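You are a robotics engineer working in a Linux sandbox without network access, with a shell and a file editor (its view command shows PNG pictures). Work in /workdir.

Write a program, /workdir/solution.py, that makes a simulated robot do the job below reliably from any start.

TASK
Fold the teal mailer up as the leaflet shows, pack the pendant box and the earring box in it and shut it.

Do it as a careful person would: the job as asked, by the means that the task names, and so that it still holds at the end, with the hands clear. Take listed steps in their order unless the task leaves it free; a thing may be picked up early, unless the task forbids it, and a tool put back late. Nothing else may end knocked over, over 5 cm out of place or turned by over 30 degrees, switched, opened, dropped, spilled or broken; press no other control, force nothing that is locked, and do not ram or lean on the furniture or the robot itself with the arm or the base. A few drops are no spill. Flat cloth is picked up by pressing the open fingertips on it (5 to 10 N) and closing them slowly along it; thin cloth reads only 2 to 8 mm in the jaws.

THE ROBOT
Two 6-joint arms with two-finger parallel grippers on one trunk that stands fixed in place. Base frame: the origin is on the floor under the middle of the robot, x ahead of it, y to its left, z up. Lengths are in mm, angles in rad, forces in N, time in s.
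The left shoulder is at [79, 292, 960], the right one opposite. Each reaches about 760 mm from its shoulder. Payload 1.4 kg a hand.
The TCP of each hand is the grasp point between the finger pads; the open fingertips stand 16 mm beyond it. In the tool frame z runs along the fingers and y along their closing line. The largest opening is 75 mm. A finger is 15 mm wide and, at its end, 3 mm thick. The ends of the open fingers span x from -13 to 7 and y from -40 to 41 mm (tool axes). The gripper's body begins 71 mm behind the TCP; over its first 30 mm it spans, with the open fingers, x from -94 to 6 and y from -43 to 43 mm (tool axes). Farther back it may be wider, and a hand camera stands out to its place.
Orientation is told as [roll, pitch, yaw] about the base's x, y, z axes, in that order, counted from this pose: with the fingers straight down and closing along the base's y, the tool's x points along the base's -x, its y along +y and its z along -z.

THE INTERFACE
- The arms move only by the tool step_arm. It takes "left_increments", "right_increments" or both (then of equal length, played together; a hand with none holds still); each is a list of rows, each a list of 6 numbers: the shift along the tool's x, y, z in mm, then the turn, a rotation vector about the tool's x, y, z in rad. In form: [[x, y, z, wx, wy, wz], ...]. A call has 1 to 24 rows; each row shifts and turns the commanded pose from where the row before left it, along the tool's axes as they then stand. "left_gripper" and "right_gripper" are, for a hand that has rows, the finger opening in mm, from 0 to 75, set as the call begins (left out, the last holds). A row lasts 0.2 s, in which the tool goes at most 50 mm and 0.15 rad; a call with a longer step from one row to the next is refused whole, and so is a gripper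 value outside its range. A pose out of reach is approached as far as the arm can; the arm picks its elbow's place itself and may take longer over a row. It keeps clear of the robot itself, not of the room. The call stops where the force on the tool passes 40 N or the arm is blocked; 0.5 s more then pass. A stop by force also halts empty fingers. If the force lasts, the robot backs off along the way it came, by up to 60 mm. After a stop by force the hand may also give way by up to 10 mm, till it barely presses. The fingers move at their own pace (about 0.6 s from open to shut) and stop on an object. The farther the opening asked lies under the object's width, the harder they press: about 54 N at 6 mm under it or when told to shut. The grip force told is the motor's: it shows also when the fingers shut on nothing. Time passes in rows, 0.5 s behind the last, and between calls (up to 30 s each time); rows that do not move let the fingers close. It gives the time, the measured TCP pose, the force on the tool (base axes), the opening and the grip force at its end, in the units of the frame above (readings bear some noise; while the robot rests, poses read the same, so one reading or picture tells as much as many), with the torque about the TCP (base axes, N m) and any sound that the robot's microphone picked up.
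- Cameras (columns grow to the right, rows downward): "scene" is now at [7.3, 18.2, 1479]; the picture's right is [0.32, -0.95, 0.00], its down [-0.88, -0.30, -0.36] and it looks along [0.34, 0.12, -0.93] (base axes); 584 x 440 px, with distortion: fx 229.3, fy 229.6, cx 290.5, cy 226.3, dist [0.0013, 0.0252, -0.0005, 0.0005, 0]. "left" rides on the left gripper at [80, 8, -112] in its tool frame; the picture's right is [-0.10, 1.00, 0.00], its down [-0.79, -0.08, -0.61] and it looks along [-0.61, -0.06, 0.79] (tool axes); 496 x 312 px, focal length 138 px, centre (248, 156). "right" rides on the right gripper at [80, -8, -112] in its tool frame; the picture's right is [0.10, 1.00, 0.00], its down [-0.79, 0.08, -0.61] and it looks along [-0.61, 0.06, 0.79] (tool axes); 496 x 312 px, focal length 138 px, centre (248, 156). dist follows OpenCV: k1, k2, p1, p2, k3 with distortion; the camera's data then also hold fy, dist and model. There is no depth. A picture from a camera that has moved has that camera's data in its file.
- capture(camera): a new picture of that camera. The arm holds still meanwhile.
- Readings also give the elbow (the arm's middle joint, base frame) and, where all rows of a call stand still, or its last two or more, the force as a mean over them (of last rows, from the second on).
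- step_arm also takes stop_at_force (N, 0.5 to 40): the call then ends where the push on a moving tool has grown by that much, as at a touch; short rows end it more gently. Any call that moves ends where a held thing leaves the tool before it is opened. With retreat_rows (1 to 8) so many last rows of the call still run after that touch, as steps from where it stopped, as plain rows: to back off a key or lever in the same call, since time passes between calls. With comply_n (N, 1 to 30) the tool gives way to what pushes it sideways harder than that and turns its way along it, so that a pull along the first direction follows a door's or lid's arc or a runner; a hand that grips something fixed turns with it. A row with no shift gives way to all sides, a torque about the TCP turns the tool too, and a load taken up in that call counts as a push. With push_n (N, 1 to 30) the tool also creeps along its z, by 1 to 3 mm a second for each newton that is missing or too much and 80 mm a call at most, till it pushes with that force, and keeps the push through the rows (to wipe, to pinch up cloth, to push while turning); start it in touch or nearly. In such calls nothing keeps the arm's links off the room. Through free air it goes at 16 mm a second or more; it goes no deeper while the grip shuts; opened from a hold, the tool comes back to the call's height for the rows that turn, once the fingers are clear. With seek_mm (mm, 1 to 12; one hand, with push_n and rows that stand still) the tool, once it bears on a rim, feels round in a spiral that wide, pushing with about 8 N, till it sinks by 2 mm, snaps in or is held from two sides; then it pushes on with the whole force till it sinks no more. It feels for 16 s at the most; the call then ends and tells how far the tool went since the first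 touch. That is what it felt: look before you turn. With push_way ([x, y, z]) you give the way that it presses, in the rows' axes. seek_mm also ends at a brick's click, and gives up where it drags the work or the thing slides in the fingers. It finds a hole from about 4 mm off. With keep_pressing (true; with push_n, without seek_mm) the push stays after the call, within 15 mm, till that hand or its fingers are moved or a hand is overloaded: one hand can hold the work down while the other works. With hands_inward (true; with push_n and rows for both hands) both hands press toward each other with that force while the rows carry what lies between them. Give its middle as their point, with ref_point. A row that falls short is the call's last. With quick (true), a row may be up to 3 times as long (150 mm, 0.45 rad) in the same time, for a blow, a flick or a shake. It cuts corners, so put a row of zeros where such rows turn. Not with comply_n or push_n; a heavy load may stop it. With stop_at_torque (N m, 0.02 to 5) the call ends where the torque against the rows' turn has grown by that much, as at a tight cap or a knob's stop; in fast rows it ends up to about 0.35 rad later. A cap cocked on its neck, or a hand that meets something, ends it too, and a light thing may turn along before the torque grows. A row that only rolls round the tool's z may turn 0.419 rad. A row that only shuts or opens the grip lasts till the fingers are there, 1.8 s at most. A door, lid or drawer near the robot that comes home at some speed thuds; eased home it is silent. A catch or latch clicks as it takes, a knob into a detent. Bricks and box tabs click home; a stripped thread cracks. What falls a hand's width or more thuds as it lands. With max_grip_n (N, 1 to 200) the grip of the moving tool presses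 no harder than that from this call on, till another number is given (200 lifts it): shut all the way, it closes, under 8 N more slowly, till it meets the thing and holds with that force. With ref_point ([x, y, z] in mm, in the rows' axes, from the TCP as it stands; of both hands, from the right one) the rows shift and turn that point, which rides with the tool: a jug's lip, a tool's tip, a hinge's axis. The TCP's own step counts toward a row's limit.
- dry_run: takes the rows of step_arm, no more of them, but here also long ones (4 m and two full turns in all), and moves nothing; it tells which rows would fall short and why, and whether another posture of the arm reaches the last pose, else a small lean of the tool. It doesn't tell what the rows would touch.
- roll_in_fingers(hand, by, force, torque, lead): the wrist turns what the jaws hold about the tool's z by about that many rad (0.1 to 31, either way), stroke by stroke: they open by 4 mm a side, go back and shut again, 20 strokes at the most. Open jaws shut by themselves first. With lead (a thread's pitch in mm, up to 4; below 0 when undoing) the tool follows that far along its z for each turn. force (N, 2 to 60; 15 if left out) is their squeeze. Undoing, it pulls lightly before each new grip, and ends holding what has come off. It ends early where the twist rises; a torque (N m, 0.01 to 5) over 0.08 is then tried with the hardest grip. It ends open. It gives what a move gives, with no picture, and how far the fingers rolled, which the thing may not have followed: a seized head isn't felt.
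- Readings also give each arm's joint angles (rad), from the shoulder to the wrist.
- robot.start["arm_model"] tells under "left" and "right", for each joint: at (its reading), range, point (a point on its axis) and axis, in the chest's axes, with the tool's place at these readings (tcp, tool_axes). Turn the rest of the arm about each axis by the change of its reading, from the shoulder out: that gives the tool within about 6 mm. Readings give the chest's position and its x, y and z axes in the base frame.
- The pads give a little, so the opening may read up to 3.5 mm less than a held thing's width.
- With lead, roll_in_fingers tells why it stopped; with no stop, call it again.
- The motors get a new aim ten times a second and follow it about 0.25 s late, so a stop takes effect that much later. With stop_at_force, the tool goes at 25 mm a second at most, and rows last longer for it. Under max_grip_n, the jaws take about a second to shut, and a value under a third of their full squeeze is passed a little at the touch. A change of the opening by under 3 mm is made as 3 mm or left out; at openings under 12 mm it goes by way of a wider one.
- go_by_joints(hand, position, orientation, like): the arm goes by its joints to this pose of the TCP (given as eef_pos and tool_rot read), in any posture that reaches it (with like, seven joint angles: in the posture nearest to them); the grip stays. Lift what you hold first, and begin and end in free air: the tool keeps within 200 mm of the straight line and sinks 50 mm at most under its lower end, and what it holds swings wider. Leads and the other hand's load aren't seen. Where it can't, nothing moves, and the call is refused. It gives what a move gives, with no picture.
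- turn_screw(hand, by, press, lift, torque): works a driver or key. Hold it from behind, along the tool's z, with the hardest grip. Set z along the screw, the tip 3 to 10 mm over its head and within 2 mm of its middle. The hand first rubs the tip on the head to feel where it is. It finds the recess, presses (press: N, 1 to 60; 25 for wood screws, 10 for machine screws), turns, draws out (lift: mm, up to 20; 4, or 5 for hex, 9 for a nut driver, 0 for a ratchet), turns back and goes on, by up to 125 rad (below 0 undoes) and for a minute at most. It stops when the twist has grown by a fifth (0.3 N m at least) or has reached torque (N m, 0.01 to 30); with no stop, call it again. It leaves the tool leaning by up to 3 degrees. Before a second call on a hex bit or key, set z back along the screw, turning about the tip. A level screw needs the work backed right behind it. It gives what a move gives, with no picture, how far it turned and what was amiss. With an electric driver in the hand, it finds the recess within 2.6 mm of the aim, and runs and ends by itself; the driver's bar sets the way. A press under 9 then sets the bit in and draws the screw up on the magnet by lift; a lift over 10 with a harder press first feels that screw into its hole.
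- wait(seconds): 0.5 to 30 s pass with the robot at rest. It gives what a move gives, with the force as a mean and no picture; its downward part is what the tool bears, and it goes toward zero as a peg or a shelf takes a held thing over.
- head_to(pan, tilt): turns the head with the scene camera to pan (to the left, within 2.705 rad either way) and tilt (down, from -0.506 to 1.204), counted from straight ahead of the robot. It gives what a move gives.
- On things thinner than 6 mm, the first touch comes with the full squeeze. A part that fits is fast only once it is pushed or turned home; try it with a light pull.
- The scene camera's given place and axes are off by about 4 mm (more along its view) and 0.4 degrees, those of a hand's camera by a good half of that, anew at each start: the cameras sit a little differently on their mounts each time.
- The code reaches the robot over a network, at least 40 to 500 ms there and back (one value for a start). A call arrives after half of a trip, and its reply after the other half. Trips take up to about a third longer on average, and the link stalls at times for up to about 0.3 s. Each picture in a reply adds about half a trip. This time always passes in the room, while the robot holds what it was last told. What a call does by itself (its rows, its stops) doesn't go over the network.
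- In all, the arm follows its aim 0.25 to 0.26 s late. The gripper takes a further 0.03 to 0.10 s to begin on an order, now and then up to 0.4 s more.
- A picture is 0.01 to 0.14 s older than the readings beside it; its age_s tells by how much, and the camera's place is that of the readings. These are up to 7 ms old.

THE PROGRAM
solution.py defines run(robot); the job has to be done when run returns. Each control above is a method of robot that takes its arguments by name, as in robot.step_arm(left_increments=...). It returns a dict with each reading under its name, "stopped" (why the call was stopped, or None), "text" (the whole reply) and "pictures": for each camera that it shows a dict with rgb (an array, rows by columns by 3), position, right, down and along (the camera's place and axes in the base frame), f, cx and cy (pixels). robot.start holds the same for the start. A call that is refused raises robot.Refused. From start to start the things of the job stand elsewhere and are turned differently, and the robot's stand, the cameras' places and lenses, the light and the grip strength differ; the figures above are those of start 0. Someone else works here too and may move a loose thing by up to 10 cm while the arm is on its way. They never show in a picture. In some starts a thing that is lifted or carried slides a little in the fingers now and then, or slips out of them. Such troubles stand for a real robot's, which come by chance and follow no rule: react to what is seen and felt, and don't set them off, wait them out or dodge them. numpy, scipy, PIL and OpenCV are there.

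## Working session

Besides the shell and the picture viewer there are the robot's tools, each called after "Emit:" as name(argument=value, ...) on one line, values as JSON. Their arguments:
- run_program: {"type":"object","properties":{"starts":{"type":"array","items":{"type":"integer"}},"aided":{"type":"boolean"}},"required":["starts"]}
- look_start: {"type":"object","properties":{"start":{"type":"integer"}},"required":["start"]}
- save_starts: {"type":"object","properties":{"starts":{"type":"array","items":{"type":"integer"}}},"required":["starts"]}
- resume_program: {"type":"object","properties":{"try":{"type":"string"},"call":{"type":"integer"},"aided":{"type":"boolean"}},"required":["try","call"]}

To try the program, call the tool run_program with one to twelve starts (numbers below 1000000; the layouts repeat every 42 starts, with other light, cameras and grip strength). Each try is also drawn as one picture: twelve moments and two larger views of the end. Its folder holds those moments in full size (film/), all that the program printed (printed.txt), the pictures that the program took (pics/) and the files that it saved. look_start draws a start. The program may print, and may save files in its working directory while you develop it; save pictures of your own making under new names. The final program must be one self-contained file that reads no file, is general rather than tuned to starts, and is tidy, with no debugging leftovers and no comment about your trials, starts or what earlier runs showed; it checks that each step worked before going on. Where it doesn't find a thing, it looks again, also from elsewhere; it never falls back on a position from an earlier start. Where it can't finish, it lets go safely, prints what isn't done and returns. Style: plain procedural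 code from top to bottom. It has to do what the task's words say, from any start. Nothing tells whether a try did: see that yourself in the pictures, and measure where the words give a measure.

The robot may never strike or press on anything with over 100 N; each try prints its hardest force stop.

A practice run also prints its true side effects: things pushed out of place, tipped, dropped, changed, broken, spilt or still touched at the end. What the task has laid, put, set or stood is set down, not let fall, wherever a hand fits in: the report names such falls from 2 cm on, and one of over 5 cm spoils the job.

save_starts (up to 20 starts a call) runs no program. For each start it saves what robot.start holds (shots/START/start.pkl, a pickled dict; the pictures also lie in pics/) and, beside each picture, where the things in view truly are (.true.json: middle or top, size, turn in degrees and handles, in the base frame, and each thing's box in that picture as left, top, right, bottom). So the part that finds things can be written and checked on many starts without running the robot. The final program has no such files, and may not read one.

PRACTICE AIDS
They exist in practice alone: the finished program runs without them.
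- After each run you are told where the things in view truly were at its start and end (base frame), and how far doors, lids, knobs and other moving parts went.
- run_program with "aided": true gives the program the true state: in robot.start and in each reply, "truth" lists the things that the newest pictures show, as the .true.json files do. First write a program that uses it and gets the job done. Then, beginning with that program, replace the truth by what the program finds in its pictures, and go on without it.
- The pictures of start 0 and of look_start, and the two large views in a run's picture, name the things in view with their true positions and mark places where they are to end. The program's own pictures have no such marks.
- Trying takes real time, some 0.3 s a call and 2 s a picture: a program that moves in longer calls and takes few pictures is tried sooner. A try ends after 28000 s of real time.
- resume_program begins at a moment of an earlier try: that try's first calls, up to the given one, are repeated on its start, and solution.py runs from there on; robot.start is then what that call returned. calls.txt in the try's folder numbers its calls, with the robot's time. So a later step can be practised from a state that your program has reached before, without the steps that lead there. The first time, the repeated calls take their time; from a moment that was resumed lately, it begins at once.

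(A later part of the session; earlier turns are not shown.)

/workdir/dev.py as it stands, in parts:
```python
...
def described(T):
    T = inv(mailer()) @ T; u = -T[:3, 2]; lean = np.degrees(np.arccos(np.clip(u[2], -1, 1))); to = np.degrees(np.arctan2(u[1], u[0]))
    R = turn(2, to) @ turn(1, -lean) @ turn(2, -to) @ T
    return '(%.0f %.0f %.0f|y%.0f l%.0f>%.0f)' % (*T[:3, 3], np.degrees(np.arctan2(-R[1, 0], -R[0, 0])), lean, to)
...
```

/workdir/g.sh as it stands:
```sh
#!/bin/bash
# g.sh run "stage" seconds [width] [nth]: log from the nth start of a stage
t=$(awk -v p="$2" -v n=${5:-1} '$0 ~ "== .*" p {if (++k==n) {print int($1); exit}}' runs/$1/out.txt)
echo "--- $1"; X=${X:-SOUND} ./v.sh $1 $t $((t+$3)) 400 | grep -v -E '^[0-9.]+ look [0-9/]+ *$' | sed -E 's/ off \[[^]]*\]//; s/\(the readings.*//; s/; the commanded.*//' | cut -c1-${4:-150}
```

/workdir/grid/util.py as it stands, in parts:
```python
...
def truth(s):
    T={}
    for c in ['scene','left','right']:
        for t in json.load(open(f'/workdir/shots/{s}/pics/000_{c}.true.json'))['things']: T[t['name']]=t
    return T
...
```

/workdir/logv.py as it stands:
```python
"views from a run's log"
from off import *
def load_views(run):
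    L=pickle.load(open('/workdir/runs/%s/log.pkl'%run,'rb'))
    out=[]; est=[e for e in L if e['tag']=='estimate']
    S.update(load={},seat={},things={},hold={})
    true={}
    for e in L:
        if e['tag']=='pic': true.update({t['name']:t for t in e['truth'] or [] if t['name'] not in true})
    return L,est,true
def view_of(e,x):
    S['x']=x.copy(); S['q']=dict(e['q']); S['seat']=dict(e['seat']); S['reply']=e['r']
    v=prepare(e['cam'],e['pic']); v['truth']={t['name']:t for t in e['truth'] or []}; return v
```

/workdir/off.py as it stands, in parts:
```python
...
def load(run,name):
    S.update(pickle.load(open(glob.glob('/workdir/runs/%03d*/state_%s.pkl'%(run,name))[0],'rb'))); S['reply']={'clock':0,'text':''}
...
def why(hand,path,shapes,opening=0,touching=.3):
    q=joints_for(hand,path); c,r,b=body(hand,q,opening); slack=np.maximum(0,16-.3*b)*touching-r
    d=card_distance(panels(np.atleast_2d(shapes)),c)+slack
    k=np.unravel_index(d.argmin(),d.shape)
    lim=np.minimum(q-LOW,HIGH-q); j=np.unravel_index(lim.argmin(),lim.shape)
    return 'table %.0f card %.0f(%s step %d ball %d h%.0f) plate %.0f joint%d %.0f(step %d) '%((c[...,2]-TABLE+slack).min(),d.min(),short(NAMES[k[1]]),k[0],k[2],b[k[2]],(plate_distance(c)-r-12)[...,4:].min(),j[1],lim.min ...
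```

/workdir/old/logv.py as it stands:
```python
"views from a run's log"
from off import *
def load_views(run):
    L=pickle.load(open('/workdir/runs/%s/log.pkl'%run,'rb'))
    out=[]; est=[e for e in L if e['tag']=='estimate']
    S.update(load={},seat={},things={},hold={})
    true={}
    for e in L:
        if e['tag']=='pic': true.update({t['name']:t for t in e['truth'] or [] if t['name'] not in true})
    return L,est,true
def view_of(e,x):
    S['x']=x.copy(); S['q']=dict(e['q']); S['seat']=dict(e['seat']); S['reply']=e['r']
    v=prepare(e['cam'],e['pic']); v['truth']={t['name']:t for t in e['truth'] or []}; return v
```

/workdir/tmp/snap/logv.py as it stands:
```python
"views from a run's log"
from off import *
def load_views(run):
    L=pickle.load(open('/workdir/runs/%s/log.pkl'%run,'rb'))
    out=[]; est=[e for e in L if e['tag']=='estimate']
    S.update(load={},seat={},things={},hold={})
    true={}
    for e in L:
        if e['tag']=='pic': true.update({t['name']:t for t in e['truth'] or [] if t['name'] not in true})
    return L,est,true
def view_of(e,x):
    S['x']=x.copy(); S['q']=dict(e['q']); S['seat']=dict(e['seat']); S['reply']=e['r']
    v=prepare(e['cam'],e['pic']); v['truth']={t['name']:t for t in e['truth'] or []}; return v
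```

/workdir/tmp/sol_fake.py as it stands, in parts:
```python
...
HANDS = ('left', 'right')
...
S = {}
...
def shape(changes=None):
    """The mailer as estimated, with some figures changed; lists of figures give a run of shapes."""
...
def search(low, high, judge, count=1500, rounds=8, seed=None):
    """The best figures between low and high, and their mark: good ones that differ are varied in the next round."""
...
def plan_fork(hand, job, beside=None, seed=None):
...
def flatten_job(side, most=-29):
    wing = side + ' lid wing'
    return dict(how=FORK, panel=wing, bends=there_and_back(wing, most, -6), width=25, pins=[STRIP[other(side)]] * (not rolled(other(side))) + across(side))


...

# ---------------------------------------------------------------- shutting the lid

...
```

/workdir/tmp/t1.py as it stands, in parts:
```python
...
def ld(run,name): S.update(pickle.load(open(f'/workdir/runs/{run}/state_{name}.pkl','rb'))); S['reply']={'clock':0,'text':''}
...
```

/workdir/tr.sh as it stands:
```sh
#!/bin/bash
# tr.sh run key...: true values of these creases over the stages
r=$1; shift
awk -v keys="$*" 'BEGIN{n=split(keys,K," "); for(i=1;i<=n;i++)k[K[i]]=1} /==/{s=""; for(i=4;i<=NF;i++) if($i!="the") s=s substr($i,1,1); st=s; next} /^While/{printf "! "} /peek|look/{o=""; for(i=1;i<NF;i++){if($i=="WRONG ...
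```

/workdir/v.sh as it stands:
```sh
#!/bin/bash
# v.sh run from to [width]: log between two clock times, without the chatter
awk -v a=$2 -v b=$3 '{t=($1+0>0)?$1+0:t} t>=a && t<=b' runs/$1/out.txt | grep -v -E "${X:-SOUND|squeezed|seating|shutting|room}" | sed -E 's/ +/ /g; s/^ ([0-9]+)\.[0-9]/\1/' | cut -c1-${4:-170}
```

```bash
cd /workdir; ./tr.sh 084_start121 fw bw | cut -c1-700; ./tr.sh 084_start121 lwt liw rwt riw rfe rbe| sed 's/.*\[rlw\]/[rlw]/' | cut -c1-900; python3 - <<'E'
import pickle,numpy as np
L=pickle.load(open('runs/084_start121/log.pkl','rb'))
k=0
for e in L:
    if e['tag']=='pic' and e['truth'] and 1524<e['r']['clock']<1600:
        v={x['name'][12:]:x.get('now') for x in e['truth'] if x['name'].startswith('teal mailer ')}
        k+=1
        if k<8 or k%4==0: print(round(e['r']['clock']),e['cam'],{n:v.get(n) for n in ('front wall','back wall','right front ear','right back ear','right outer wall','right wall top','right inner wall','left wall top','lid','right lid wing')}.values())
E
ls runs/084_start121/pics | wc -l
```

```text
[ffw] fw=20 fw^117 fw=76 ! fw=88 fw=81 fw^121 fw=83 [fbw] bw^99 bw=48 bw=46 bw^144 bw=81 fw^65 bw^155 fw^58 bw^161 bw=98 [fllw] fw=66 [flbe] bw=95 bw^88 bw=87 [flfe] bw=92 fw=67 [frbe] bw=91 bw^82 [frfe] fw^72 [rlw] bw^93 fw^93 fw=83 bw^91 fw^86 fw=88 [rrw] bw^90 bw^88 [thc] fw=89 bw=89 
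[rlw] liw^13 lwt^26 liw^31 lwt^92 liw^70 lwt^70 liw^110 lwt^76 liw^104 lwt^80 liw^101 lwt^82 liw^98 [rrw] rfe^89 riw^18 rfe=87 rfe^90 rbe^90 rwt^15 riw^42 rwt^29 riw^133 rwt^58 riw^122 rwt^61 riw^118 rfe=88 rbe=88 rwt=34 riw=74 rfe=87 rfe^89 rwt^49 riw^115 rbe^90 rwt^58 riw^121 rwt^62 riw^117 rwt^60 riw^119 rfe=87 rbe=88 rwt=35 riw=75 riw=73 riw^78 rfe^89 rwt^51 riw^116 rbe^90 rwt^58 riw^121 rwt^62 riw^118 rwt^64 riw^116 rwt^61 riw^119 rwt^64 riw^116 rwt^60 riw^119 rwt^63 riw^117 rwt^60 riw^119 rfe=87 rbe=88 rwt=36 riw=74 rfe^89 rwt^49 riw^113 rbe^90 rwt^58 riw^121 rwt^62 riw^117 rwt^65 riw^115 rwt^60 riw^119 rwt^64 riw^116 rwt^60 riw^120 rwt^64 riw^116 rwt^61 riw^119 rfe=87 rbe=88 rwt=37 riw=73 rfe^89 rwt^50 riw^112 rbe^90 rwt^58 riw^121 rwt^62 riw^118 rwt^65 riw^115 rwt^61 riw^119 rwt^66 riw^114 rwt^60 riw^119 rwt^65 riw^115 rwt^61 riw^119 rwt^62 rfe=87 rbe=88 rwt=37 riw=73 [thc] lwt=8
1524 right dict_values([88.7, 91.0, 86.6, 88.3, 45.2, 1.1, 18.1, 81.9, 0.8, -0.2])
1524 scene dict_values([88.7, 91.0, 86.6, 88.3, 45.2, 1.1, 18.1, 81.9, 0.8, -0.2])
1532 right dict_values([88.6, 91.0, 90.1, 90.0, 90.4, 14.7, 41.6, 81.9, 0.8, -0.2])
1540 right dict_values([88.1, 90.0, 90.1, 90.1, 90.4, 29.0, 132.6, 81.8, -1.4, -0.2])
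1544 right dict_values([88.2, 90.0, 89.9, 89.9, 90.4, 57.9, 121.5, 81.8, -1.3, -0.2])
1547 right dict_values([88.2, 90.0, 90.0, 90.0, 90.4, 61.2, 118.5, 81.8, -3.1, -0.2])
1550 right dict_values([88.3, 90.0, 89.8, 89.8, 90.3, 61.7, 117.9, 81.8, -1.4, -0.2])
1554 right dict_values([88.3, 90.0, 90.0, 90.0, 90.4, 61.7, 118.0, 81.8, -3.5, -0.2])
1571 right dict_values([88.2, 89.7, 90.0, 90.0, 90.4, 60.6, 119.0, 81.8, -5.1, -0.2])
1583 right dict_values([89.4, 89.7, 88.2, 88.3, 75.7, 34.3, 73.2, 81.8, -1.1, -0.2])
692
```

```bash
cd /workdir; cat > tmp/bites.py <<'E'
import pickle,numpy as np,re,glob,sys
for d in sorted(glob.glob('/workdir/runs/08[34]_start*')):
    try: L=pickle.load(open(d+'/log.pkl','rb'))
    except Exception: continue
    T=[(float(l.split()[0]),l.split()[2],re.search(r'\[(.*?)\]',l)[1].split()) for l in open(d+'/out.txt') if re.match(r' *[0-9.]+ bite ',l)]
    seen=set()
    for t,h,fig in T:
        if h in seen: continue
        seen.add(h); out=[]; last=None
        for e in L:
            if e['tag']=='pic' and e['truth'] and t-1<e['r']['clock']<t+24:
                v={x['name'][12:]:x.get('now') for x in e['truth'] if x['name'].startswith('teal mailer ')}
                c=round(e['r']['clock'])
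                if h+' wall top' in v and (last is None or c-last>1):
                    last=c; out.append('%d,%d'%(v[h+' wall top'],v[h+' inner wall'])+(' f%d b%d l%d w%d'%tuple(v.get(n,-99) for n in('front wall','back wall','lid',h+' lid wing')) if len(out)==2 else ''))
        print(d.split('/')[-1].replace('_start','/'),h[0],' '.join('%d'%float(x) for x in fig),'|',' | '.join(out[:5]))
E
python3 tmp/bites.py
```

```text
083/14 l 0 28 -1 0 38 | 1,19 | 13,43 | 31,126 f91 b67 l-99 w-99 | 55,123 | 58,121
083/17 l 0 19 0 0 32 | 1,17 | 19,39 | 71,88 f81 b81 l-99 w-99 | 69,111 | 73,106
083/32 l 0 20 0 -1 39 | 1,10 | 29,26 | 91,70 f83 b84 l-99 w-99 | 70,109 | 80,100
083/32 r 0 19 -3 0 38 | 0,16 | 24,38 | 98,60 f88 b87 l-99 w0 | 68,109 | 70,109
083/43 l 1 10 -6 0 36 | 1,15 | 21,34 | 64,99 f86 b78 l-99 w-99 | 62,117
083/47 l 0 13 -10 0 37 | 1,18 | 16,42 | 88,75 f86 b83 l-99 w-5 | 69,110 | 78,101
083/47 r 0 22 0 1 37 | 0,15 | 20,36 | 93,67 f88 b87 l-99 w-1 | 71,109 | 79,100
083/53 l 0 22 0 0 38 | 1,16 | 20,38 | 80,84 f91 b83 l-99 w-99 | 70,109 | 74,105
083/53 r 0 28 -1 2 38 | 0,10 | 25,33 | 98,60 f90 b88 l-99 w0 | 77,90 | 68,111
083/69 l 0 13 0 0 37 | 0,14 | 22,34 | 61,103 f90 b77 l-99 w-4 | 59,120 | 59,120
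083/71 l 0 21 0 0 39 | 0,15 | 21,35 | 93,67 f91 b85 l-99 w-99 | 69,110 | 78,101
083/71 r 0 21 0 0 38 | 1,15 | 18,36 | 97,62 f90 b87 l-99 w0 | 69,110 | 78,101
083/8 l 1 20 0 0 37 | 0,14 | 20,35 | 92,68 f88 b84 l-99 w-99 | 68,111 | 79,101
083/8 r 1 21 0 0 38 | 1,15 | 20,35 | 98,63 f88 b87 l-99 w0 | 71,108 | 79,100
083/81 l 0 20 0 0 38 | 0,16 | 19,39 | 77,86 f91 b83 l-99 w-4 | 68,111 | 72,108
084/101 l 0 32 17 20 25 | 1,17 | 19,39 | 86,77 f91 b88 l-99 w-4 | 70,109
084/101 r 0 19 0 0 38 | 1,15 | 21,35 | 74,91 f89 b87 l-6 w1 | 69,111
084/107 l 0 20 -2 0 37 | 0,18 | 16,42 | 88,73 f90 b83 l-99 w-2
084/107 r 0 21 0 0 38 | 1,14 | 19,33 | 98,61 f88 b88 l-1 w0
084/109 l 0 32 16 -19 43 | 0,15 | 21,37 | 75,87 f91 b88 l-99 w-5
084/109 r 0 12 -15 0 38 | 1,15 | 17,35 | 84,80 f89 b85 l-4 w0 | 69,110
084/111 l 1 19 0 0 37 | 1,16 | 19,37 | 78,85 f91 b82 l-99 w-99 | 68,111 | 73,106
084/116 l 0 26 0 0 38 | 0,15 | 21,37 | 81,81 f91 b86 l-99 w-99 | 68,111
084/116 r 0 22 0 -2 38 | 1,16 | 19,37 | 98,62 f89 b88 l-1 w0 | 70,109
084/121 l 0 31 0 -3 44 | 1,13 | 25,30 | 92,69 f84 b91 l-99 w-99 | 70,110
084/121 r 1 24 0 0 38 | 1,18 | 14,41 | 29,132 f88 b90 l-1 w0 | 57,121 | 61,118
084/123 l 0 26 0 0 38 | 0,15 | 19,37 | 80,82 f91 b88 l-99 w-99 | 69,110 | 75,104
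084/123 r 0 20 0 0 37 | 0,15 | 18,35 | 97,63 f90 b87 l-4 w-1 | 74,97 | 69,110
084/85 l 0 19 0 0 37 | 0,19 | 14,45 | 30,130 f91 b81 l-99 w-3 | 57,122 | 60,119
084/86 l 0 22 0 -1 38 | 0,15 | 16,39 | 98,61 f87 b88 l-8 w-3 | 80,87 | 69,110
084/86 r 0 18 0 0 38 | 1,15 | 14,35 | 97,63 f87 b88 l-9 w-1 | 70,109 | 70,109
084/92 l 0 22 0 0 39 | 0,15 | 20,34 | 93,68 f90 b84 l-99 w-2 | 70,109
084/95 l 0 26 6 19 35 | 0,13 | 23,33 | 85,77 f91 b85 l-99 w-99 | 69,111
084/95 r 0 21 0 0 38 | 1,14 | 18,34 | 97,63 f87 b88 l-1 w0 | 71,109
```

```bash
cd /workdir; cat > tmp/pp.py <<'E'
import pickle,sys,numpy as np,cv2
# pp.py out run:t0:t1:cam ...
ims=[]
for a in sys.argv[2:]:
    r,t0,t1,cam=a.split(':')
    L=pickle.load(open(f'/workdir/runs/{r}/log.pkl','rb'))
    for e in L:
        if e['tag']=='pic' and e['cam']==cam and float(t0)<=e['r']['clock']<=float(t1):
            im=e['pic']['rgb']
            im=im[60:300,130:390] if cam!='scene' else im[60:300,170:430]
            im=cv2.resize(np.ascontiguousarray(im),None,fx=1.7,fy=1.7,interpolation=cv2.INTER_CUBIC)
            cv2.putText(im,'%s %d'%(r[9:],e['r']['clock']),(4,16),0,0.55,(255,255,0),2); ims.append(im)
ims=ims[:9]
while len(ims)%3: ims.append(0*ims[0])
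cv2.imwrite(sys.argv[1],np.vstack([np.hstack(ims[i:i+3]) for i in range(0,len(ims),3)])[...,::-1])
E
grep -h " bite " runs/084_start85/out.txt runs/084_start107/out.txt| cut -c1-60 | sed -n '1p;8,12p'; t=$(grep " bite " runs/084_start85/out.txt | head -1 | awk '{print int($1)}'); python3 tmp/pp.py tmp/a.png 084_start121:1523:1541:right 084_start85:$((t-1)):$((t+17)):left; ./g.sh 084_start85 "roll the left wall" 75 150 2 | head -30
```

```text
 938.1 bite left [ 0.7 19.6  0.7 -0.6 37.6] [60.  60.  60.  
1516.6 bite left [ 0.2 14.1 -9.1 -0.2 37.1] [60.  50.3 50.1 
1595.8 bite left [ 0.5 13.7 -8.8  0.5 38. ] [60.  50.3 50.5 
1044.3 bite left [ 0.7 20.  -2.5 -0.5 37.9] [60.  60.  60.  
1180.8 bite right [ 0.9 21.7 -0.1  0.1 38.2] [60.  60.  60. 
--- 084_start85
861 look 277/338 lfe 80 lbe 85 low 45 
861 == 560 roll the left wall
861 plan left back wall work 3 pin 14
879 pin right (130 -20 -2|y9 l2>154) [-3.2, -1.8, 23.3] dz -4.8 roll -1.1
886 push left (-44 82 68|y99 l70>161) (-44 73 72|y77 l69>157) (-44 53 75|y83 l55>164)
894 got (-44 84 68|y98 l70>161)(-43 77 76|y77 l69>157)(-44 55 77|y82 l55>164) [4.1, 0.6, -0.4]
 peek bw 93 lbe 88
899 look 185/235 bw 85 lbe 85 
899 plan left front wall work 11, same pin
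914 push left (-58 -64 43|y-54 l20>-107) (-58 -61 44|y-44 l26>-135) (-58 -55 44|y-60 l27>-141)
921 got (-60 -66 41|y-54 l20>-106)(-63 -61 42|y-44 l26>-133)(-62 -57 42|y-59 l26>-141) [-2.1, 0.4, 1.0]
 peek fw 93 lfe 88 low 41 at 426,43,742,-77 t0
927 plan left left inner wall work -9, same pin
```

View /workdir/tmp/a.png

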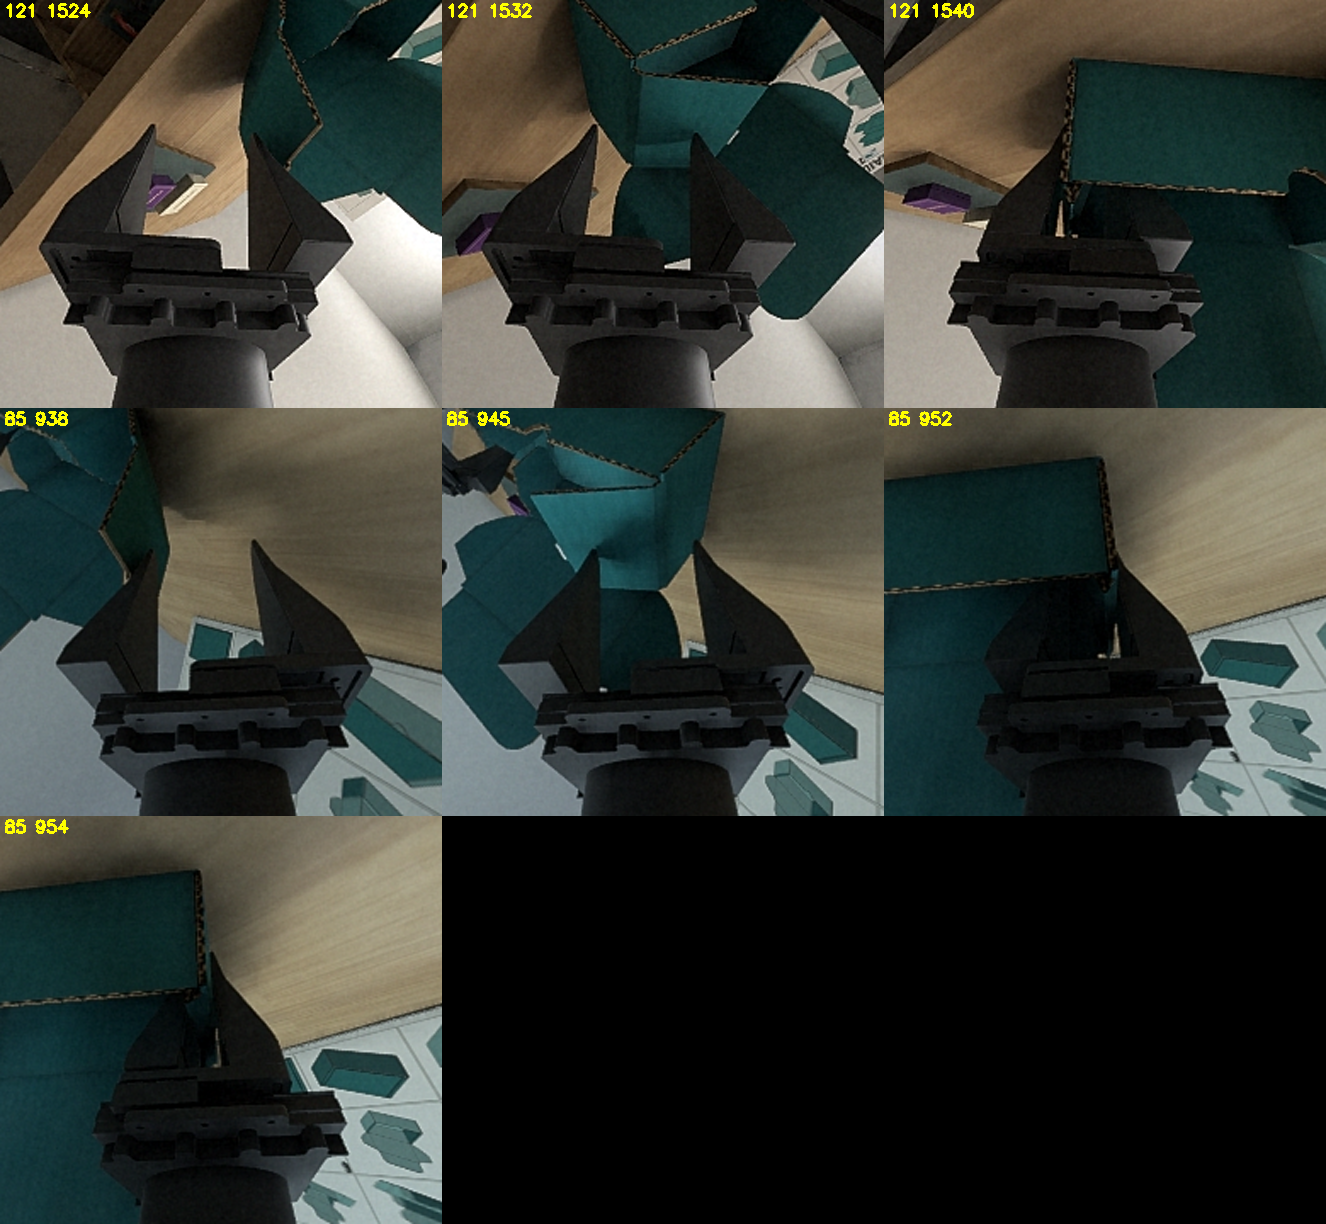

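```bash
cd /workdir; X=SOUND ./g.sh 084_start86 "shut the lid" 140 190 | grep -v "^ *peek *$" | sed -E 's/shutting //' | head -42; ./g.sh 084_start123 "shut the lid" 160 150 | grep -v shutting | head -24
```

```text
--- 084_start86
1788.9 look 248/313 l -8 rlw 90 at 441,108,742,-74 t0 
1788.9 == 1003 shut the lid
1788.9 plan right tuck flap work 8 pin 9
1806.8 prop left (0 58 43|y84 l67>165)
1817.9 shut right [ 1. 49.9 31. 0.2 33.1 -4.6]
1823.1 [ 0 55] 54.8 (5 45 200|y-175 l52>-21) (3 47 205|y-175 l53>-21)
 peek tf 52 at 439,107,741,-74 t0
1825.6 [14 66] 54.8 (5 12 182|y-172 l54>-26) (3 14 188|y-172 l55>-26)
1827.9 [21 85] 55.1 (3 13 167|y-176 l53>-18) (3 3 160|y-178 l51>-16)
 peek l -5 tf 74
1830.3 [ 24 103] 46.2 (-2 38 162|y180 l54>-10) (3 2 137|y174 l50>-3)
 peek bw 91 l -12 tf 79
1833.2 [ 36 116] 38.9 (-3 31 154|y-172 l52>-28) (2 -6 123|y-176 l46>-20)
 peek l -10 tf 94 at 437,108,742,-75 t0
1836.0 [ 50 122] 35.1 (-4 20 147|y-167 l57>-43) (1 -16 107|y-170 l48>-37)
 peek l -4 tf 101
1837.9 [ 65 116] 35.1 (-5 15 140|y-166 l61>-53) (1 -25 88|y-169 l49>-47)
 peek l 0 tf 107
1841.1 [ 74 106] 41.3 (8 -42 75|y-176 l33>-26) (1 -34 83|y-175 l35>-27)
 peek l -5
1843.9 [82 98] 46.2 (8 -42 71|y-179 l30>-10) (1 -38 77|y-178 l32>-11)
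1846.7 [91 90] 49.1 (12 -42 60|y178 l28>6) (0 -38 70|y179 l31>5)
1852.3 look 76/130 l -7 tf 55 WRONG l 90(-7) tf 90(55)
The mailer is folded, packed and shut.
1852.3 == 1048 take the hands clear
1867.8 look 70/89 fw 90 bw 90 l -7 tf 54 lfe 90 lbe 90 low 90 lwt 82 liw 98 llw 90 rfe 90 rbe 90 row 90 rwt 81 riw 98 rlw 90 at 447,119,741,-16 t0 WRONG tf 90(54)
1867.8 END real 4393 cpu 713
--- 084_start123
1530.5 look 225/312 l -2 rlw 87 WRONG lwt 81(77)
1530.5 == 876 shut the lid
1530.5 plan right tuck flap work 3 pin 14
1544.2 look 104/124 WRONG lwt 81(77)
1547.6 prop left (0 56 48|y38 l77>143)
1557.0 look 62/68 at 427,67,741,-57 t0 WRONG lwt 81(77)
1557.0 shut right [ 0.4 37.2 3. -4.9 32. -11.4]
 peek l -0 tf 60
 peek bw 91 l 10 tf 72
 peek l 15 tf 90
 peek l 17 tf 109
1570.2 stopped: stopped in row 7 (right hand): the held thing left the tool
 peek l 33 tf 121 riw 99 at 424,66,741,-58 t0
 peek l 49 tf 129
 peek l 62 tf 126 at 426,68,741,-57 t0
 peek l 70 tf 104 rlw 89 at 428,70,741,-57 t0
 peek l 82 tf 97
 peek l 92 tf 88
1586.8 look 103/116 WRONG l 84(92) lwt 81(77)
1586.8 == 917 shut the lid
1586.8 plan left lid work 15 pin 99
1607.2 look 122/144 WRONG l 87(92) lwt 81(77)
1607.2 push left (0 -31 72|y82 l35>-160) (0 -31 70|y82 l35>-157) (0 -32 64|y80 l37>-153)
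```

```bash
cd /workdir; ./tr.sh 084_start92 rlw | cut -c1-200; grep -n "rlw [0-9]" runs/084_start92/out.txt | head -2 | cut -c1-140; X="SOUND|seating|squeezed" ./g.sh 084_start92 "roll the right wall" 330 150 | grep -v -E "^ peek *$" | awk '/plan/{printf "%s; ", $0; next} {print}' | sed -E 's/[0-9]+ plan (right|left) //g; s/right //g' | cut -c1-330 | head -40
```

```text
[frbe] rlw^29 ! ! ! ! ! ! ! ! ! ! [thc] rlw=29 
181:         peek rbe 118 rlw 29 at 416,51,741,-83 t0
397:1833.7   look 92/108 fw 90 bw 89 lfe 90 lbe 89 low 90 lwt 82 liw 98 llw -2 rfe 84 rbe 86 riw 12 rlw 29 at 398,48,741,-80 t0  
--- 084_start92
1341.8 look 234/266 l -1 at 420,49,742,-84 t0 
1341.8 == 734 roll the wall
1341.8 == 734 flatten the lid wing
1341.lid wing work -776 pin 15; 1341.lid wing work -776 pin 15; 1341.lid wing work -776 pin 15; 1341.lid wing work -776 pin 15; 1341.lid wing work -778 pin 13; 1341.lid wing work -778 pin 13; 1341.lid wing work -779 pin 11; 1341.lid wing work -779 pin 12; 1341.lid wing work -776 pin 15; 1341.lid wing work -778 pin 13; 1341.lid w
1377.0 look 242/278 at 422,44,742,-84 t0 
1387.5 look 177/204 
1387.5 == 744 flatten the lid wing
1387.lid wing work -777 pin 15; 1387.lid wing work -777 pin 15; 1387.lid wing work -777 pin 15; 1387.lid wing work -777 pin 15; 1387.lid wing work -780 pin 14; 1387.lid wing work -779 pin 14; 1387.lid wing work -780 pin 13; 1387.lid wing work -115 pin 14; 1387.lid wing work -777 pin 15; 1387.lid wing work -779 pin 14; 1387.lid w
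1434.0 look 133/164 at 404,52,743,-80 t1 
1434.lid wing work -81, same pin; 1434.lid wing work -83 pin 14; 1434.lid wing work -71 pin 14; 1434.lid wing work -70 pin 14; While trying to flatten the lid wing: the hands cannot get at the lid wing.
1454.5 look 137/156 at 402,53,741,-79 t0 
1461.7 == 767 flatten the lid wing
1461.lid wing work -776 pin 15; 1461.lid wing work -776 pin 15; 1461.lid wing work -776 pin 15; 1461.lid wing work -776 pin 15; 1461.lid wing work -158 pin 14; 1461.lid wing work -779 pin 13; 1461.lid wing work -780 pin 12; 1461.lid wing work -780 pin 13; 1461.lid wing work -776 pin 15; 1461.lid wing work -158 pin 14; 1461.lid w
1507.8 look 134/155 at 385,36,743,-72 t0 
1507.lid wing work -147, same pin; 1507.lid wing work -156 pin 13; 1507.lid wing work -135 pin 14; 1507.lid wing work -142 pin 14; While trying to flatten the lid wing: the hands cannot get at the lid wing.
1528.outer wall work 6, same pin; 1536.5 stopped: stopped in row 10 (hand): the arm was blocked (forearm on something outside)
While trying to roll the wall: a hand met something.
1538.3 stopped: stopped in row 4 (hand): the arm was blocked (forearm on something outside)
1552.2 == 798 roll the wall
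1552.2 == 798 flatten the lid wing
1552.lid wing work -126 pin 14; 1552.lid wing work -110 pin 14; 1552.lid wing work -113 pin 14; 1552.lid wing work -119 pin 14; 1552.lid wing work -166 pin 14; 1552.lid wing work -182 pin 14; 1552.lid wing work -173 pin 14; 1552.lid wing work -105 pin 14; 1552.lid wing work -778 pin 15; 1552.lid wing work -135 pin 14; 1552.lid w
1600.9 look 146/177 at 399,48,744,-80 t1 
1600.lid wing work -74 pin 14; 1600.lid wing work -65 pin 14; 1600.lid wing work -64 pin 14; While trying to flatten the lid wing: the hands cannot get at the lid wing.
1617.5 look 149/179 at 399,48,741,-80 t0 
1626.3 == 821 flatten the lid wing
1626.lid wing work -75 pin 14; 1626.lid wing work -69 pin 14; 1626.lid wing work -68 pin 14; 1626.lid wing work -76 pin 14; 1626.lid wing work -117 pin 14; 1626.lid wing work -166 pin 14; 1626.lid wing work -150 pin 14; 1626.lid wing work -112 pin 14; 1626.lid wing work -777 pin 15; 1626.lid wing work -101 pin 14; 1626.lid wing 
1666.3 == 831 flatten the lid wing
1666.lid wing work -79 pin 14; 1666.lid wing work -69 pin 14; 1666.lid wing work -68 pin 14; 1666.lid wing work -78 pin 14; 1666.lid wing work -130 pin 14; 1666.lid wing work -168 pin 14; 1666.lid wing work -171 pin 14; 1666.lid wing work -95 pin 14; 1666.lid wing work -777 pin 15; 1666.lid wing work -148 pin 14; 1666.lid wing w
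```

```bash
cd /workdir; sed -n 172,187p runs/084_start92/out.txt | sed -E 's/ +/ /g' | cut -c1-150; grep -n -B3 -A6 "forearm" runs/084_start92/out.txt | sed -E 's/ +/ /g' | cut -c1-130 | head -12; grep " room " runs/084_start92/out.txt | cut -c1-330;  grep " room " runs/084_start98/out.txt | cut -c1-130; cat off.py tmp/t1.py tmp/t3.py | head -70; cat tmp/f8.txt | grep -c .; grep -l "Not done\|Traceback" tmp/f{30,32,8,40,41,5,24,25,37,2,16,18,33,34}.txt; grep -c While tmp/f{30,32,8,40,41,5,24,25,37,2,16,18,33,34}.txt | tr '\n' ' '
```

```text
1036.9 got (-114 -83 12|y162 l45>-156)(-114 -23 22|y158 l25>-176)(-61 -34 18|y134 l44>-170) [1.6, 0.2, 1.6]
 peek fw 81 lfe 153
1043.0 look 211/281 lfe 85 WRONG l -5(-0) rwt -6(1)
1043.0 == 569 fold the right back ear
1043.0 plan right right back ear work 7 pin 7
1074.8 pin left (-35 -6 3|y4 l33>-179) [-1.3, -3.8, 14.6] dz 0.5 roll -1.5
1083.1 look 97/110 WRONG rwt -6(1) riw 17(12)
1083.1 push right (124 76 7|y115 l64>5) (106 27 29|y108 l48>-13) (58 39 24|y93 l39>-52)
1093.2 got (125 73 6|y114 l64>5)(108 22 28|y107 l47>-11)(60 39 24|y94 l39>-51) [-1.9, -2.3, 1.0]
 peek rbe 118 rlw 29 at 416,51,741,-83 t0
1099.0 look 177/212 rbe 65 WRONG llw -7(-3) rwt -4(1) riw 18(12) rlw -2(29)
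1099.0 == 599 fold the right back ear
1099.0 plan right right back ear work 14, same pin
1108.1 look 166/196 WRONG rwt -4(1) riw 17(12)
1108.1 push right (112 32 26|y54 l34>-15) (82 26 28|y67 l51>-21) (60 40 22|y56 l47>-50)
1117.1 got (112 30 24|y55 l34>-14)(82 20 23|y67 l50>-20)(60 38 20|y57 l47>-49) [1.0, 0.4, -0.9]
293-1507.8 plan right right lid wing work -142 pin 14
294-While trying to flatten the right lid wing: the hands cannot get at the right lid wing.
295-1528.4 plan right right outer wall work 6, same pin
296:1536.5 stopped: stopped in row 10 (right hand): the arm was blocked (forearm on something outside); the commanded pose is now 
297-While trying to roll the right wall: a hand met something.
298:1538.3 stopped: stopped in row 4 (right hand): the arm was blocked (forearm on something outside); the commanded pose is now t
299-1552.2 == 798 roll the right wall
300-1552.2 == 798 flatten the right lid wing
301-1552.2 plan right right lid wing work -126 pin 14
302-1552.2 plan right right lid wing work -110 pin 14
303-1552.2 plan right right lid wing work -113 pin 14
304-1552.2 plan right right lid wing work -119 pin 14
  16.3 room [ 584.5 -337. ] [  0.7   0.7 171.8] [-632.1  441.9   -2.7] [1.6 2.1 3.7 4.9 5.1] ('leaflet', array([551.8, 518.8, 838.6])) ('board', array([587.4, -16.6, 746. ])) ('pendant box', array([627.8, -26.2, 761.9])) ('earring box', array([541.5,  -9.9, 759.1]))
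  57.9 room [ 594.2 -328.7] [  0.7   0.7 179.5] [-636.8  433.9   -3.8] [1.6 2.2 3.3 5.  4.5] ('leaflet', array([547.8, 522.3, 838.6])) ('board', array([586.2, -16.3, 746. ])) ('pendant box', array([629.2, -29.1, 759. ])) ('earring box', array([542.6,  -8.2, 758. ]))
  21.2 room [ 309.8 -199.4] [  1.    0.2 271.8] [-402.9  341.9   40. ] [0.8 2.5 3.6 4.3 4.2] ('leaflet', array([671.6, 364.6, 838.
While trying to find the mailer and the boxes: no room for the right hand at its goal.
While trying to find the mailer and the boxes: no room for the right hand at its goal.
While trying to find the mailer and the boxes: no room for the right hand at its goal.
While trying to take the hands clear: no room for the right hand at its goal.
While trying to take the hands clear: no room for the right hand at its goal.
"offline planning: from off import *; load(run, name) or fresh(start)"
import os; os.environ['FAKE']='1'
import ops, dev, pickle, glob, builtins, util
from dev import *
import motion, model, vision, pack, things, main
def load(run,name):
    S.update(pickle.load(open(glob.glob('/workdir/runs/%03d*/state_%s.pkl'%(run,name))[0],'rb'))); S['reply']={'clock':0,'text':''}
def fresh(n=15,things=True):
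    class R: start=util.start(n)
    R.start['truth']=list(util.truth(n).values()); begin(R); m=S['true']['teal mailer']; S['x'][:3]=*m['centre'][:2],m['yaw']; true_things()
    if not things: S['things']={}; S['edge']=np.array([1,0,0.])
for m in (ops,motion,vision,pack,things,main): m.debug=lambda *a: None; m.described=described
def seta(**k):
    for n,v in k.items():
        n={short(m):m for m in NAMES[1:]}.get(n,n); S['x'][SLOT[n]]=v
def why(hand,path,shapes,opening=0,touching=.3):
    q=joints_for(hand,path); c,r,b=body(hand,q,opening); slack=np.maximum(0,16-.3*b)*touching-r
    d=card_distance(panels(np.atleast_2d(shapes)),c)+slack
    k=np.unravel_index(d.argmin(),d.shape)
    lim=np.minimum(q-LOW,HIGH-q); j=np.unravel_index(lim.argmin(),lim.shape)
    return 'table %.0f card %.0f(%s step %d ball %d h%.0f) plate %.0f joint%d %.0f(step %d) '%((c[...,2]-TABLE+slack).min(),d.min(),short(NAMES[k[1]]),k[0],k[2],b[k[2]],(plate_distance(c)-r-12)[...,4:].min(),j[1],lim.min(),j[0])+' '.join('%s %.0f'%(n,(box_distance(c,*t)+slack).min()) for n,t in S['things'].items() if n in('board','leaflet'))
import sys; sys.path.insert(0,'/workdir')
from off import *
import time
def ld(run,name): S.update(pickle.load(open(f'/workdir/runs/{run}/state_{name}.pkl','rb'))); S['reply']={'clock':0,'text':''}
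def pf(tag,hand,job):
    t=time.time(); ops.debug=lambda *a: out.append(a[-1]); out=[]
    m,place,fig=plan_fold(hand,job,2)
    print(tag,S['x'][:3].round(),'%.0f'%m,out,described(mailer()@place) if place is not None else '','%.0fs'%(time.time()-t),flush=True); return place,fig
if __name__=='__main__':
  for place in ((420,45,-78),(393,74,-86),(425,41,-87),(410,40,-68),(440,20,-75)):
    ld('083_start47',595); S['x'][:3]=place; pf('side',  'right',side_job('right'))
    ld('083_start47',628); S['x'][:3]=place; pf('bite',  'right',bite_job('right'))
    ld('083_start47',522); S['x'][:3]=place; seta(bw=72,fw=76); pf('upb','left',upright_job('back wall','left')); pf('upf','left',upright_job('front wall','left'))
from t1 import *
import dev
C=pickle.load(open('/workdir/corners.pkl','rb'))
for d in glob.glob('/workdir/runs/083_start*'):
    n=int(d.split('start')[1])%42; f=sorted(glob.glob(d+'/state_*.pkl'),key=lambda s:int(s.split('_')[-1][:-4]))[1]; C[n]=pickle.load(open(f,'rb'))
def layout(n):
    fresh(n)
    if isinstance(C.get(n),dict): S['edge']=C[n]['edge']; S['things']=dict(C[n]['things'])
    elif n in C:
        c=C[n]; corner = lying_at(np.array(c), 0); S['edge'] = np.r_[corner[:2, 1], corner[:2, 1] @ c[:2]]; S['things']['wall'] = corner @ shift(300), np.array([300, 2000, 2000])
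    else:
        e=unit([1,1]); S['edge']=np.r_[e,e@apply(S['things']['leaflet'][0],[0,-164,58])[:2]-462 if 'leaflet' in S['things'] else 200]
if __name__=='__main__':
  for n in range(42):
    layout(n); x0=S['x'][:3].copy(); f=free_place(FLAT_PLACE); rf=card_room(shape(dict(zip(('x','y','yaw'),f)))); via,free=way_to(f)
    S['x'][:3]=f; seta(fw=88,bw=88); t=free_place(TRAY_PLACE); rt=card_room(shape(dict(zip(('x','y','yaw'),t))))
    S['x'][:3]=t; g=min(box_distance(apply(mailer(),[[270,0,8.]]),*th)[0] for th in S['things'].values())
    print(n,'*' if n in C else '',x0.round(),'flat',f.round(),'%.0f'%rf,'way %.0f'%free,'tray',t.round(),'%.0f'%rt,'scoop %.0f'%g, 'edge %.0f'%inland(apply(mailer(),[0,0,0.])),'' if 'board' in S['things'] else 'noboard')
0
tmp/f30.txt:0 tmp/f32.txt:0 tmp/f8.txt:0 tmp/f40.txt:0 tmp/f41.txt:0 tmp/f5.txt:0 tmp/f24.txt:0 tmp/f25.txt:0 tmp/f37.txt:0 tmp/f2.txt:0 tmp/f16.txt:0 tmp/f18.txt:0 tmp/f33.txt:0 tmp/f34.txt:0 
```

```bash
cd /workdir; export OMP_NUM_THREADS=1 OPENBLAS_NUM_THREADS=1; pgrep -af fake.py | head -3; ls -la tmp/f8.txt tmp/f30.txt; cat > tmp/t9.py <<'E'
from t1 import *
ld('084_start92',734); print(S['x'][:19].round())
for place in (S['x'][:3].copy(),(395,45,-69),(420,45,-78)):
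  S['x'][:3]=place
  for hand in HANDS:
    job=flatten_job('right'); m,f,p=plan_fork(hand,job); print(hand,'%.0f'%m,f,described(p[0]),described(p[4]),why(hand,p,shape(job['bends']),3))
E
cd tmp; python3 t9.py; cd ..; python3 - <<'E'
import pickle,cv2,numpy as np
L=pickle.load(open('runs/084_start98/log.pkl','rb'))
ims=[e for e in L if e['tag']=='pic'][:6]
out=[cv2.resize(e['pic']['rgb'],(480,330)) for e in ims]
cv2.imwrite('tmp/a.png',np.vstack([np.hstack(out[:3]),np.hstack(out[3:])])[...,::-1])
print(pickle.load(open('rooms.pkl','rb'))[14][0], pickle.load(open('rooms.pkl','rb'))[14][1]['wall'][0][:2,3])
E
grep " room " runs/083_start14/out.txt | cut -c1-100
```

```text
-rw-r--r-- 1 agent agent 0 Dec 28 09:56 tmp/f30.txt
-rw-r--r-- 1 agent agent 0 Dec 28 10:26 tmp/f8.txt
[416.  44. -84.  91.  88.  -2.   3.  90.  90.  90.  81.  99.  -3.  84.  87.  -2.  -2.  16.  30.]
left -768 [ 0.5 58.9 58.9 23.  -0.3] (102 45 115|y-31 l29>-24) (102 68 114|y28 l33>34) table 202 card 135(liw step 4 ball 0 h200) plate 128 joint2 -98(step 0) leaflet 368 board 282
right -776 [-0.1 86.6 87.3 29.1  2. ] (107 42 118|y150 l4>32) (108 71 116|y-151 l6>63) table 248 card 183(rlw step 0 ball 0 h200) plate 142 joint2 -99(step 0) leaflet 547 board 309
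left -461 [ -0.4 105.6  96.   23.9   6.3] (103 45 122|y151 l18>140) (103 68 120|y-151 l8>-174) table 124 card -16(tf step 6 ball 73 h98) plate 214 joint5 -60(step 4) leaflet 265 board 112
right -776 [-0.3 79.2 78.9 21.4  2.8] (101 46 118|y150 l10>-11) (101 67 117|y-151 l13>43) table 247 card 192(rfe step 4 ball 0 h200) plate 146 joint2 -99(step 0) leaflet 546 board 309
left -768 [ 0.4 57.8 58.2 28.1  1. ] (106 43 117|y-31 l31>-24) (107 70 115|y28 l34>34) table 200 card 133(tf step 4 ball 0 h200) plate 129 joint2 -98(step 0) leaflet 357 board 277
right -776 [-0.7 82.  82.  34.7 -4. ] (112 39 112|y150 l7>-3) (112 73 110|y-151 l10>47) table 244 card 197(rlw step 0 ball 0 h200) plate 149 joint2 -99(step 0) leaflet 547 board 305
[  0.7148638    0.69926371 133.13919226] [ 847.67714359 -676.18911781]
  20.2 room [ 667.3 -479. ] [  0.7   0.7 134.9] [-577.6  472.4   13.2] [0.9 2.5 3.6 4.4 4. ] ('leafl
  32.3 room [ 636.1 -473.8] [  0.7   0.7 131.1] [-561.5  470.    12. ] [0.9 2.9 3.6 5.1 4.5] ('leafl
  49.4 room [ 650.4 -471. ] [  0.7   0.7 126.6] [-561.9  468.9   10.1] [1.  2.8 3.5 4.7 4. ] ('leafl
  95.4 room [ 637.9 -461.7] [  0.7   0.7 133.1] [-550.1  463.4   11.1] [1.  2.8 3.3 4.5 3.9] ('leafl
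```

View /workdir/tmp/a.png

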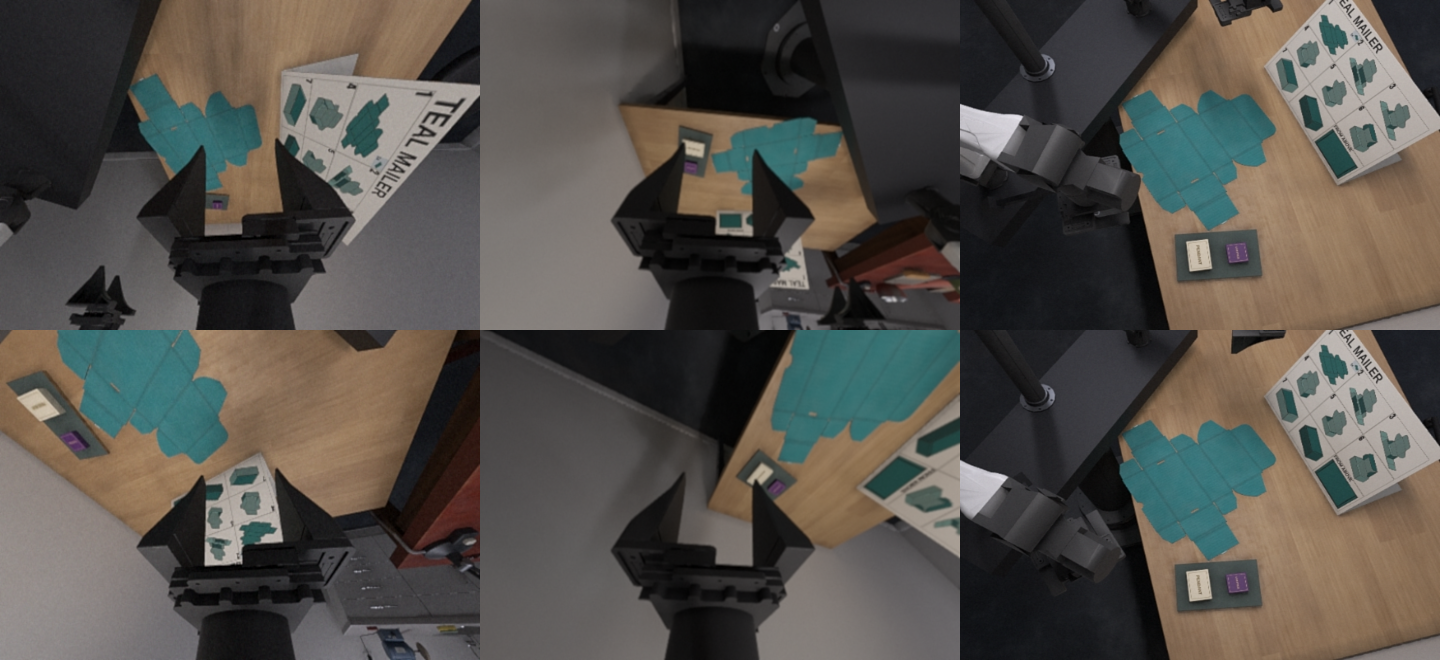

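```bash
cd /workdir; export OMP_NUM_THREADS=1 OPENBLAS_NUM_THREADS=1; grep -A16 "forearm" runs/084_start92/texts.txt | grep -E "^right_(eef|joint|elbow|force)|forearm" | head -10 | cut -c1-130; grep -B14 "forearm" runs/084_start92/texts.txt | grep -E "^right_(eef|joint|elbow|force|tool)" | head -5; sed -n 1,40p rp.py | cut -c1-200; python3 - <<'E'
import pickle,numpy as np,util
R=pickle.load(open('rooms.pkl','rb'))
o=[]
for n in range(42):
    e,w=R[n]; t=util.truth(n); m=np.array(t['teal mailer']['centre'][:2]); F=w['wall'][0]; c=F[:2,3]-300*F[:2,0]
    o.append('%d:%d,%d,%d'%(n,m@e[:2]-e[2],(c-m)@F[:2,0],np.degrees(np.arctan2(F[1,0],F[0,0]))))
print(' '.join(o))
E
```

```text
the left forearm leant on something, up to 5 N
right_eef_pos: [368.4, 36.2, 756.5]
right_force: [-1.9, -4.0, 27.6]
the left forearm leant on something, up to 6 N
right_eef_pos: [368.3, 36.1, 756.4]
the left forearm leant on something, up to 5 N
the left forearm leant on something, up to 5 N
right_eef_pos: [397.3, -31.0, 786.8]
right_force: [0.1, 0.1, -2.5]
the right forearm leant on something, up to 33 N
right_eef_pos: [369.5, 37.1, 757.9]
right_tool_rot: [-0.136, 0.644, -1.311]
right_force: [-3.1, -4.7, 28.3]
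right_joint angles: [0.527, 0.967, 0.0, 1.6, 0.541, 0.915, 1.805]
right_elbow: [264.9, -181.0, 1109.9]
"replay the estimates of logged runs with the present estimator: rp.py run... (env A,B: clock range)"
import sys, time
from logv import *
def groups(run):
    L=pickle.load(open('/workdir/runs/%s/log.pkl'%run,'rb')); out=[]; true={}
    for k,e in enumerate(L):
        if e['tag']=='pic': true.update({t['name'][12:]:t for t in e['truth'] or [] if t['name'].startswith('teal')})
        if e['tag']=='estimate':
            g=[L[k-1]]; j=k-2
            while j>=0 and L[j]['tag']=='pic' and L[j]['r']['clock']==g[0]['r']['clock'] and L[j]['cam'] not in [p['cam'] for p in g] and (g[0]['cam']!='left'): g.insert(0,L[j]); j-=1
            out.append((g,e,dict(true),{t['name'][12:] for p in g for t in p['truth'] or []}))
    return out
def setup(run):
    f=sorted(glob.glob('/workdir/runs/%s/state_*.pkl'%run),key=lambda s:int(s.split('_')[-1][:-4]))[1]
    st=pickle.load(open(f,'rb')); S.update(load={},seat={},hold={},things=st['things'],edge=st['edge'],opening=st['opening'])
def true_x(true,x):
    x=x.copy()
    for n in NAMES[1:]:
        if n in true: x[SLOT[n]]=true[n]['now']
    return x
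if __name__=='__main__':
  A,B=float(os.environ.get('A',0)),float(os.environ.get('B',1e9)); OLD=os.environ.get('OLD')
  for run in sys.argv[1:]:
    G=groups(run); setup(run); t0=time.time(); errs=[]; told={}; text=[]; x=None; last=None; saved=[]
    for k,(g,e,true,fresh_) in enumerate(G):
        clock=g[0]['r']['clock']
        if k<3 or clock<A:
            x,P,last=e['x'].copy(),e['P'],e['x']; x=true_x(true,x) if k>=2 else x
            if k<3: x[3:22]=0
            continue
        if clock>B: break
        prior=g[0]['x']; changed=np.abs(prior-last)>1e-6; x=np.where(changed,prior,x); last=e['x']
        other_=e.get('otherwise')
        if changed[SLOT['lid']] and changed[SLOT['tuck flap']]: other_={'lid':50,'tuck flap':50}
        for s in HANDS:
            if changed[SLOT[s+' outer wall']] and changed[SLOT[s+' inner wall']] and true[s+' wall top']['now']<70: other_=dict(zip(family(s+' outer wall'),(51,53,55)))
        if OLD: x=e['x']
        else:
            views=[view_of(p,x) for p in g]; S['P']=P; saved.append((clock,x.copy(),P.copy()))
            estimate(views,e['loose'],other_); x,P=S['x'].copy(),S['P']Traceback (most recent call last):
  File "<stdin>", line 5, in <module>
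KeyError: 'wall'
```

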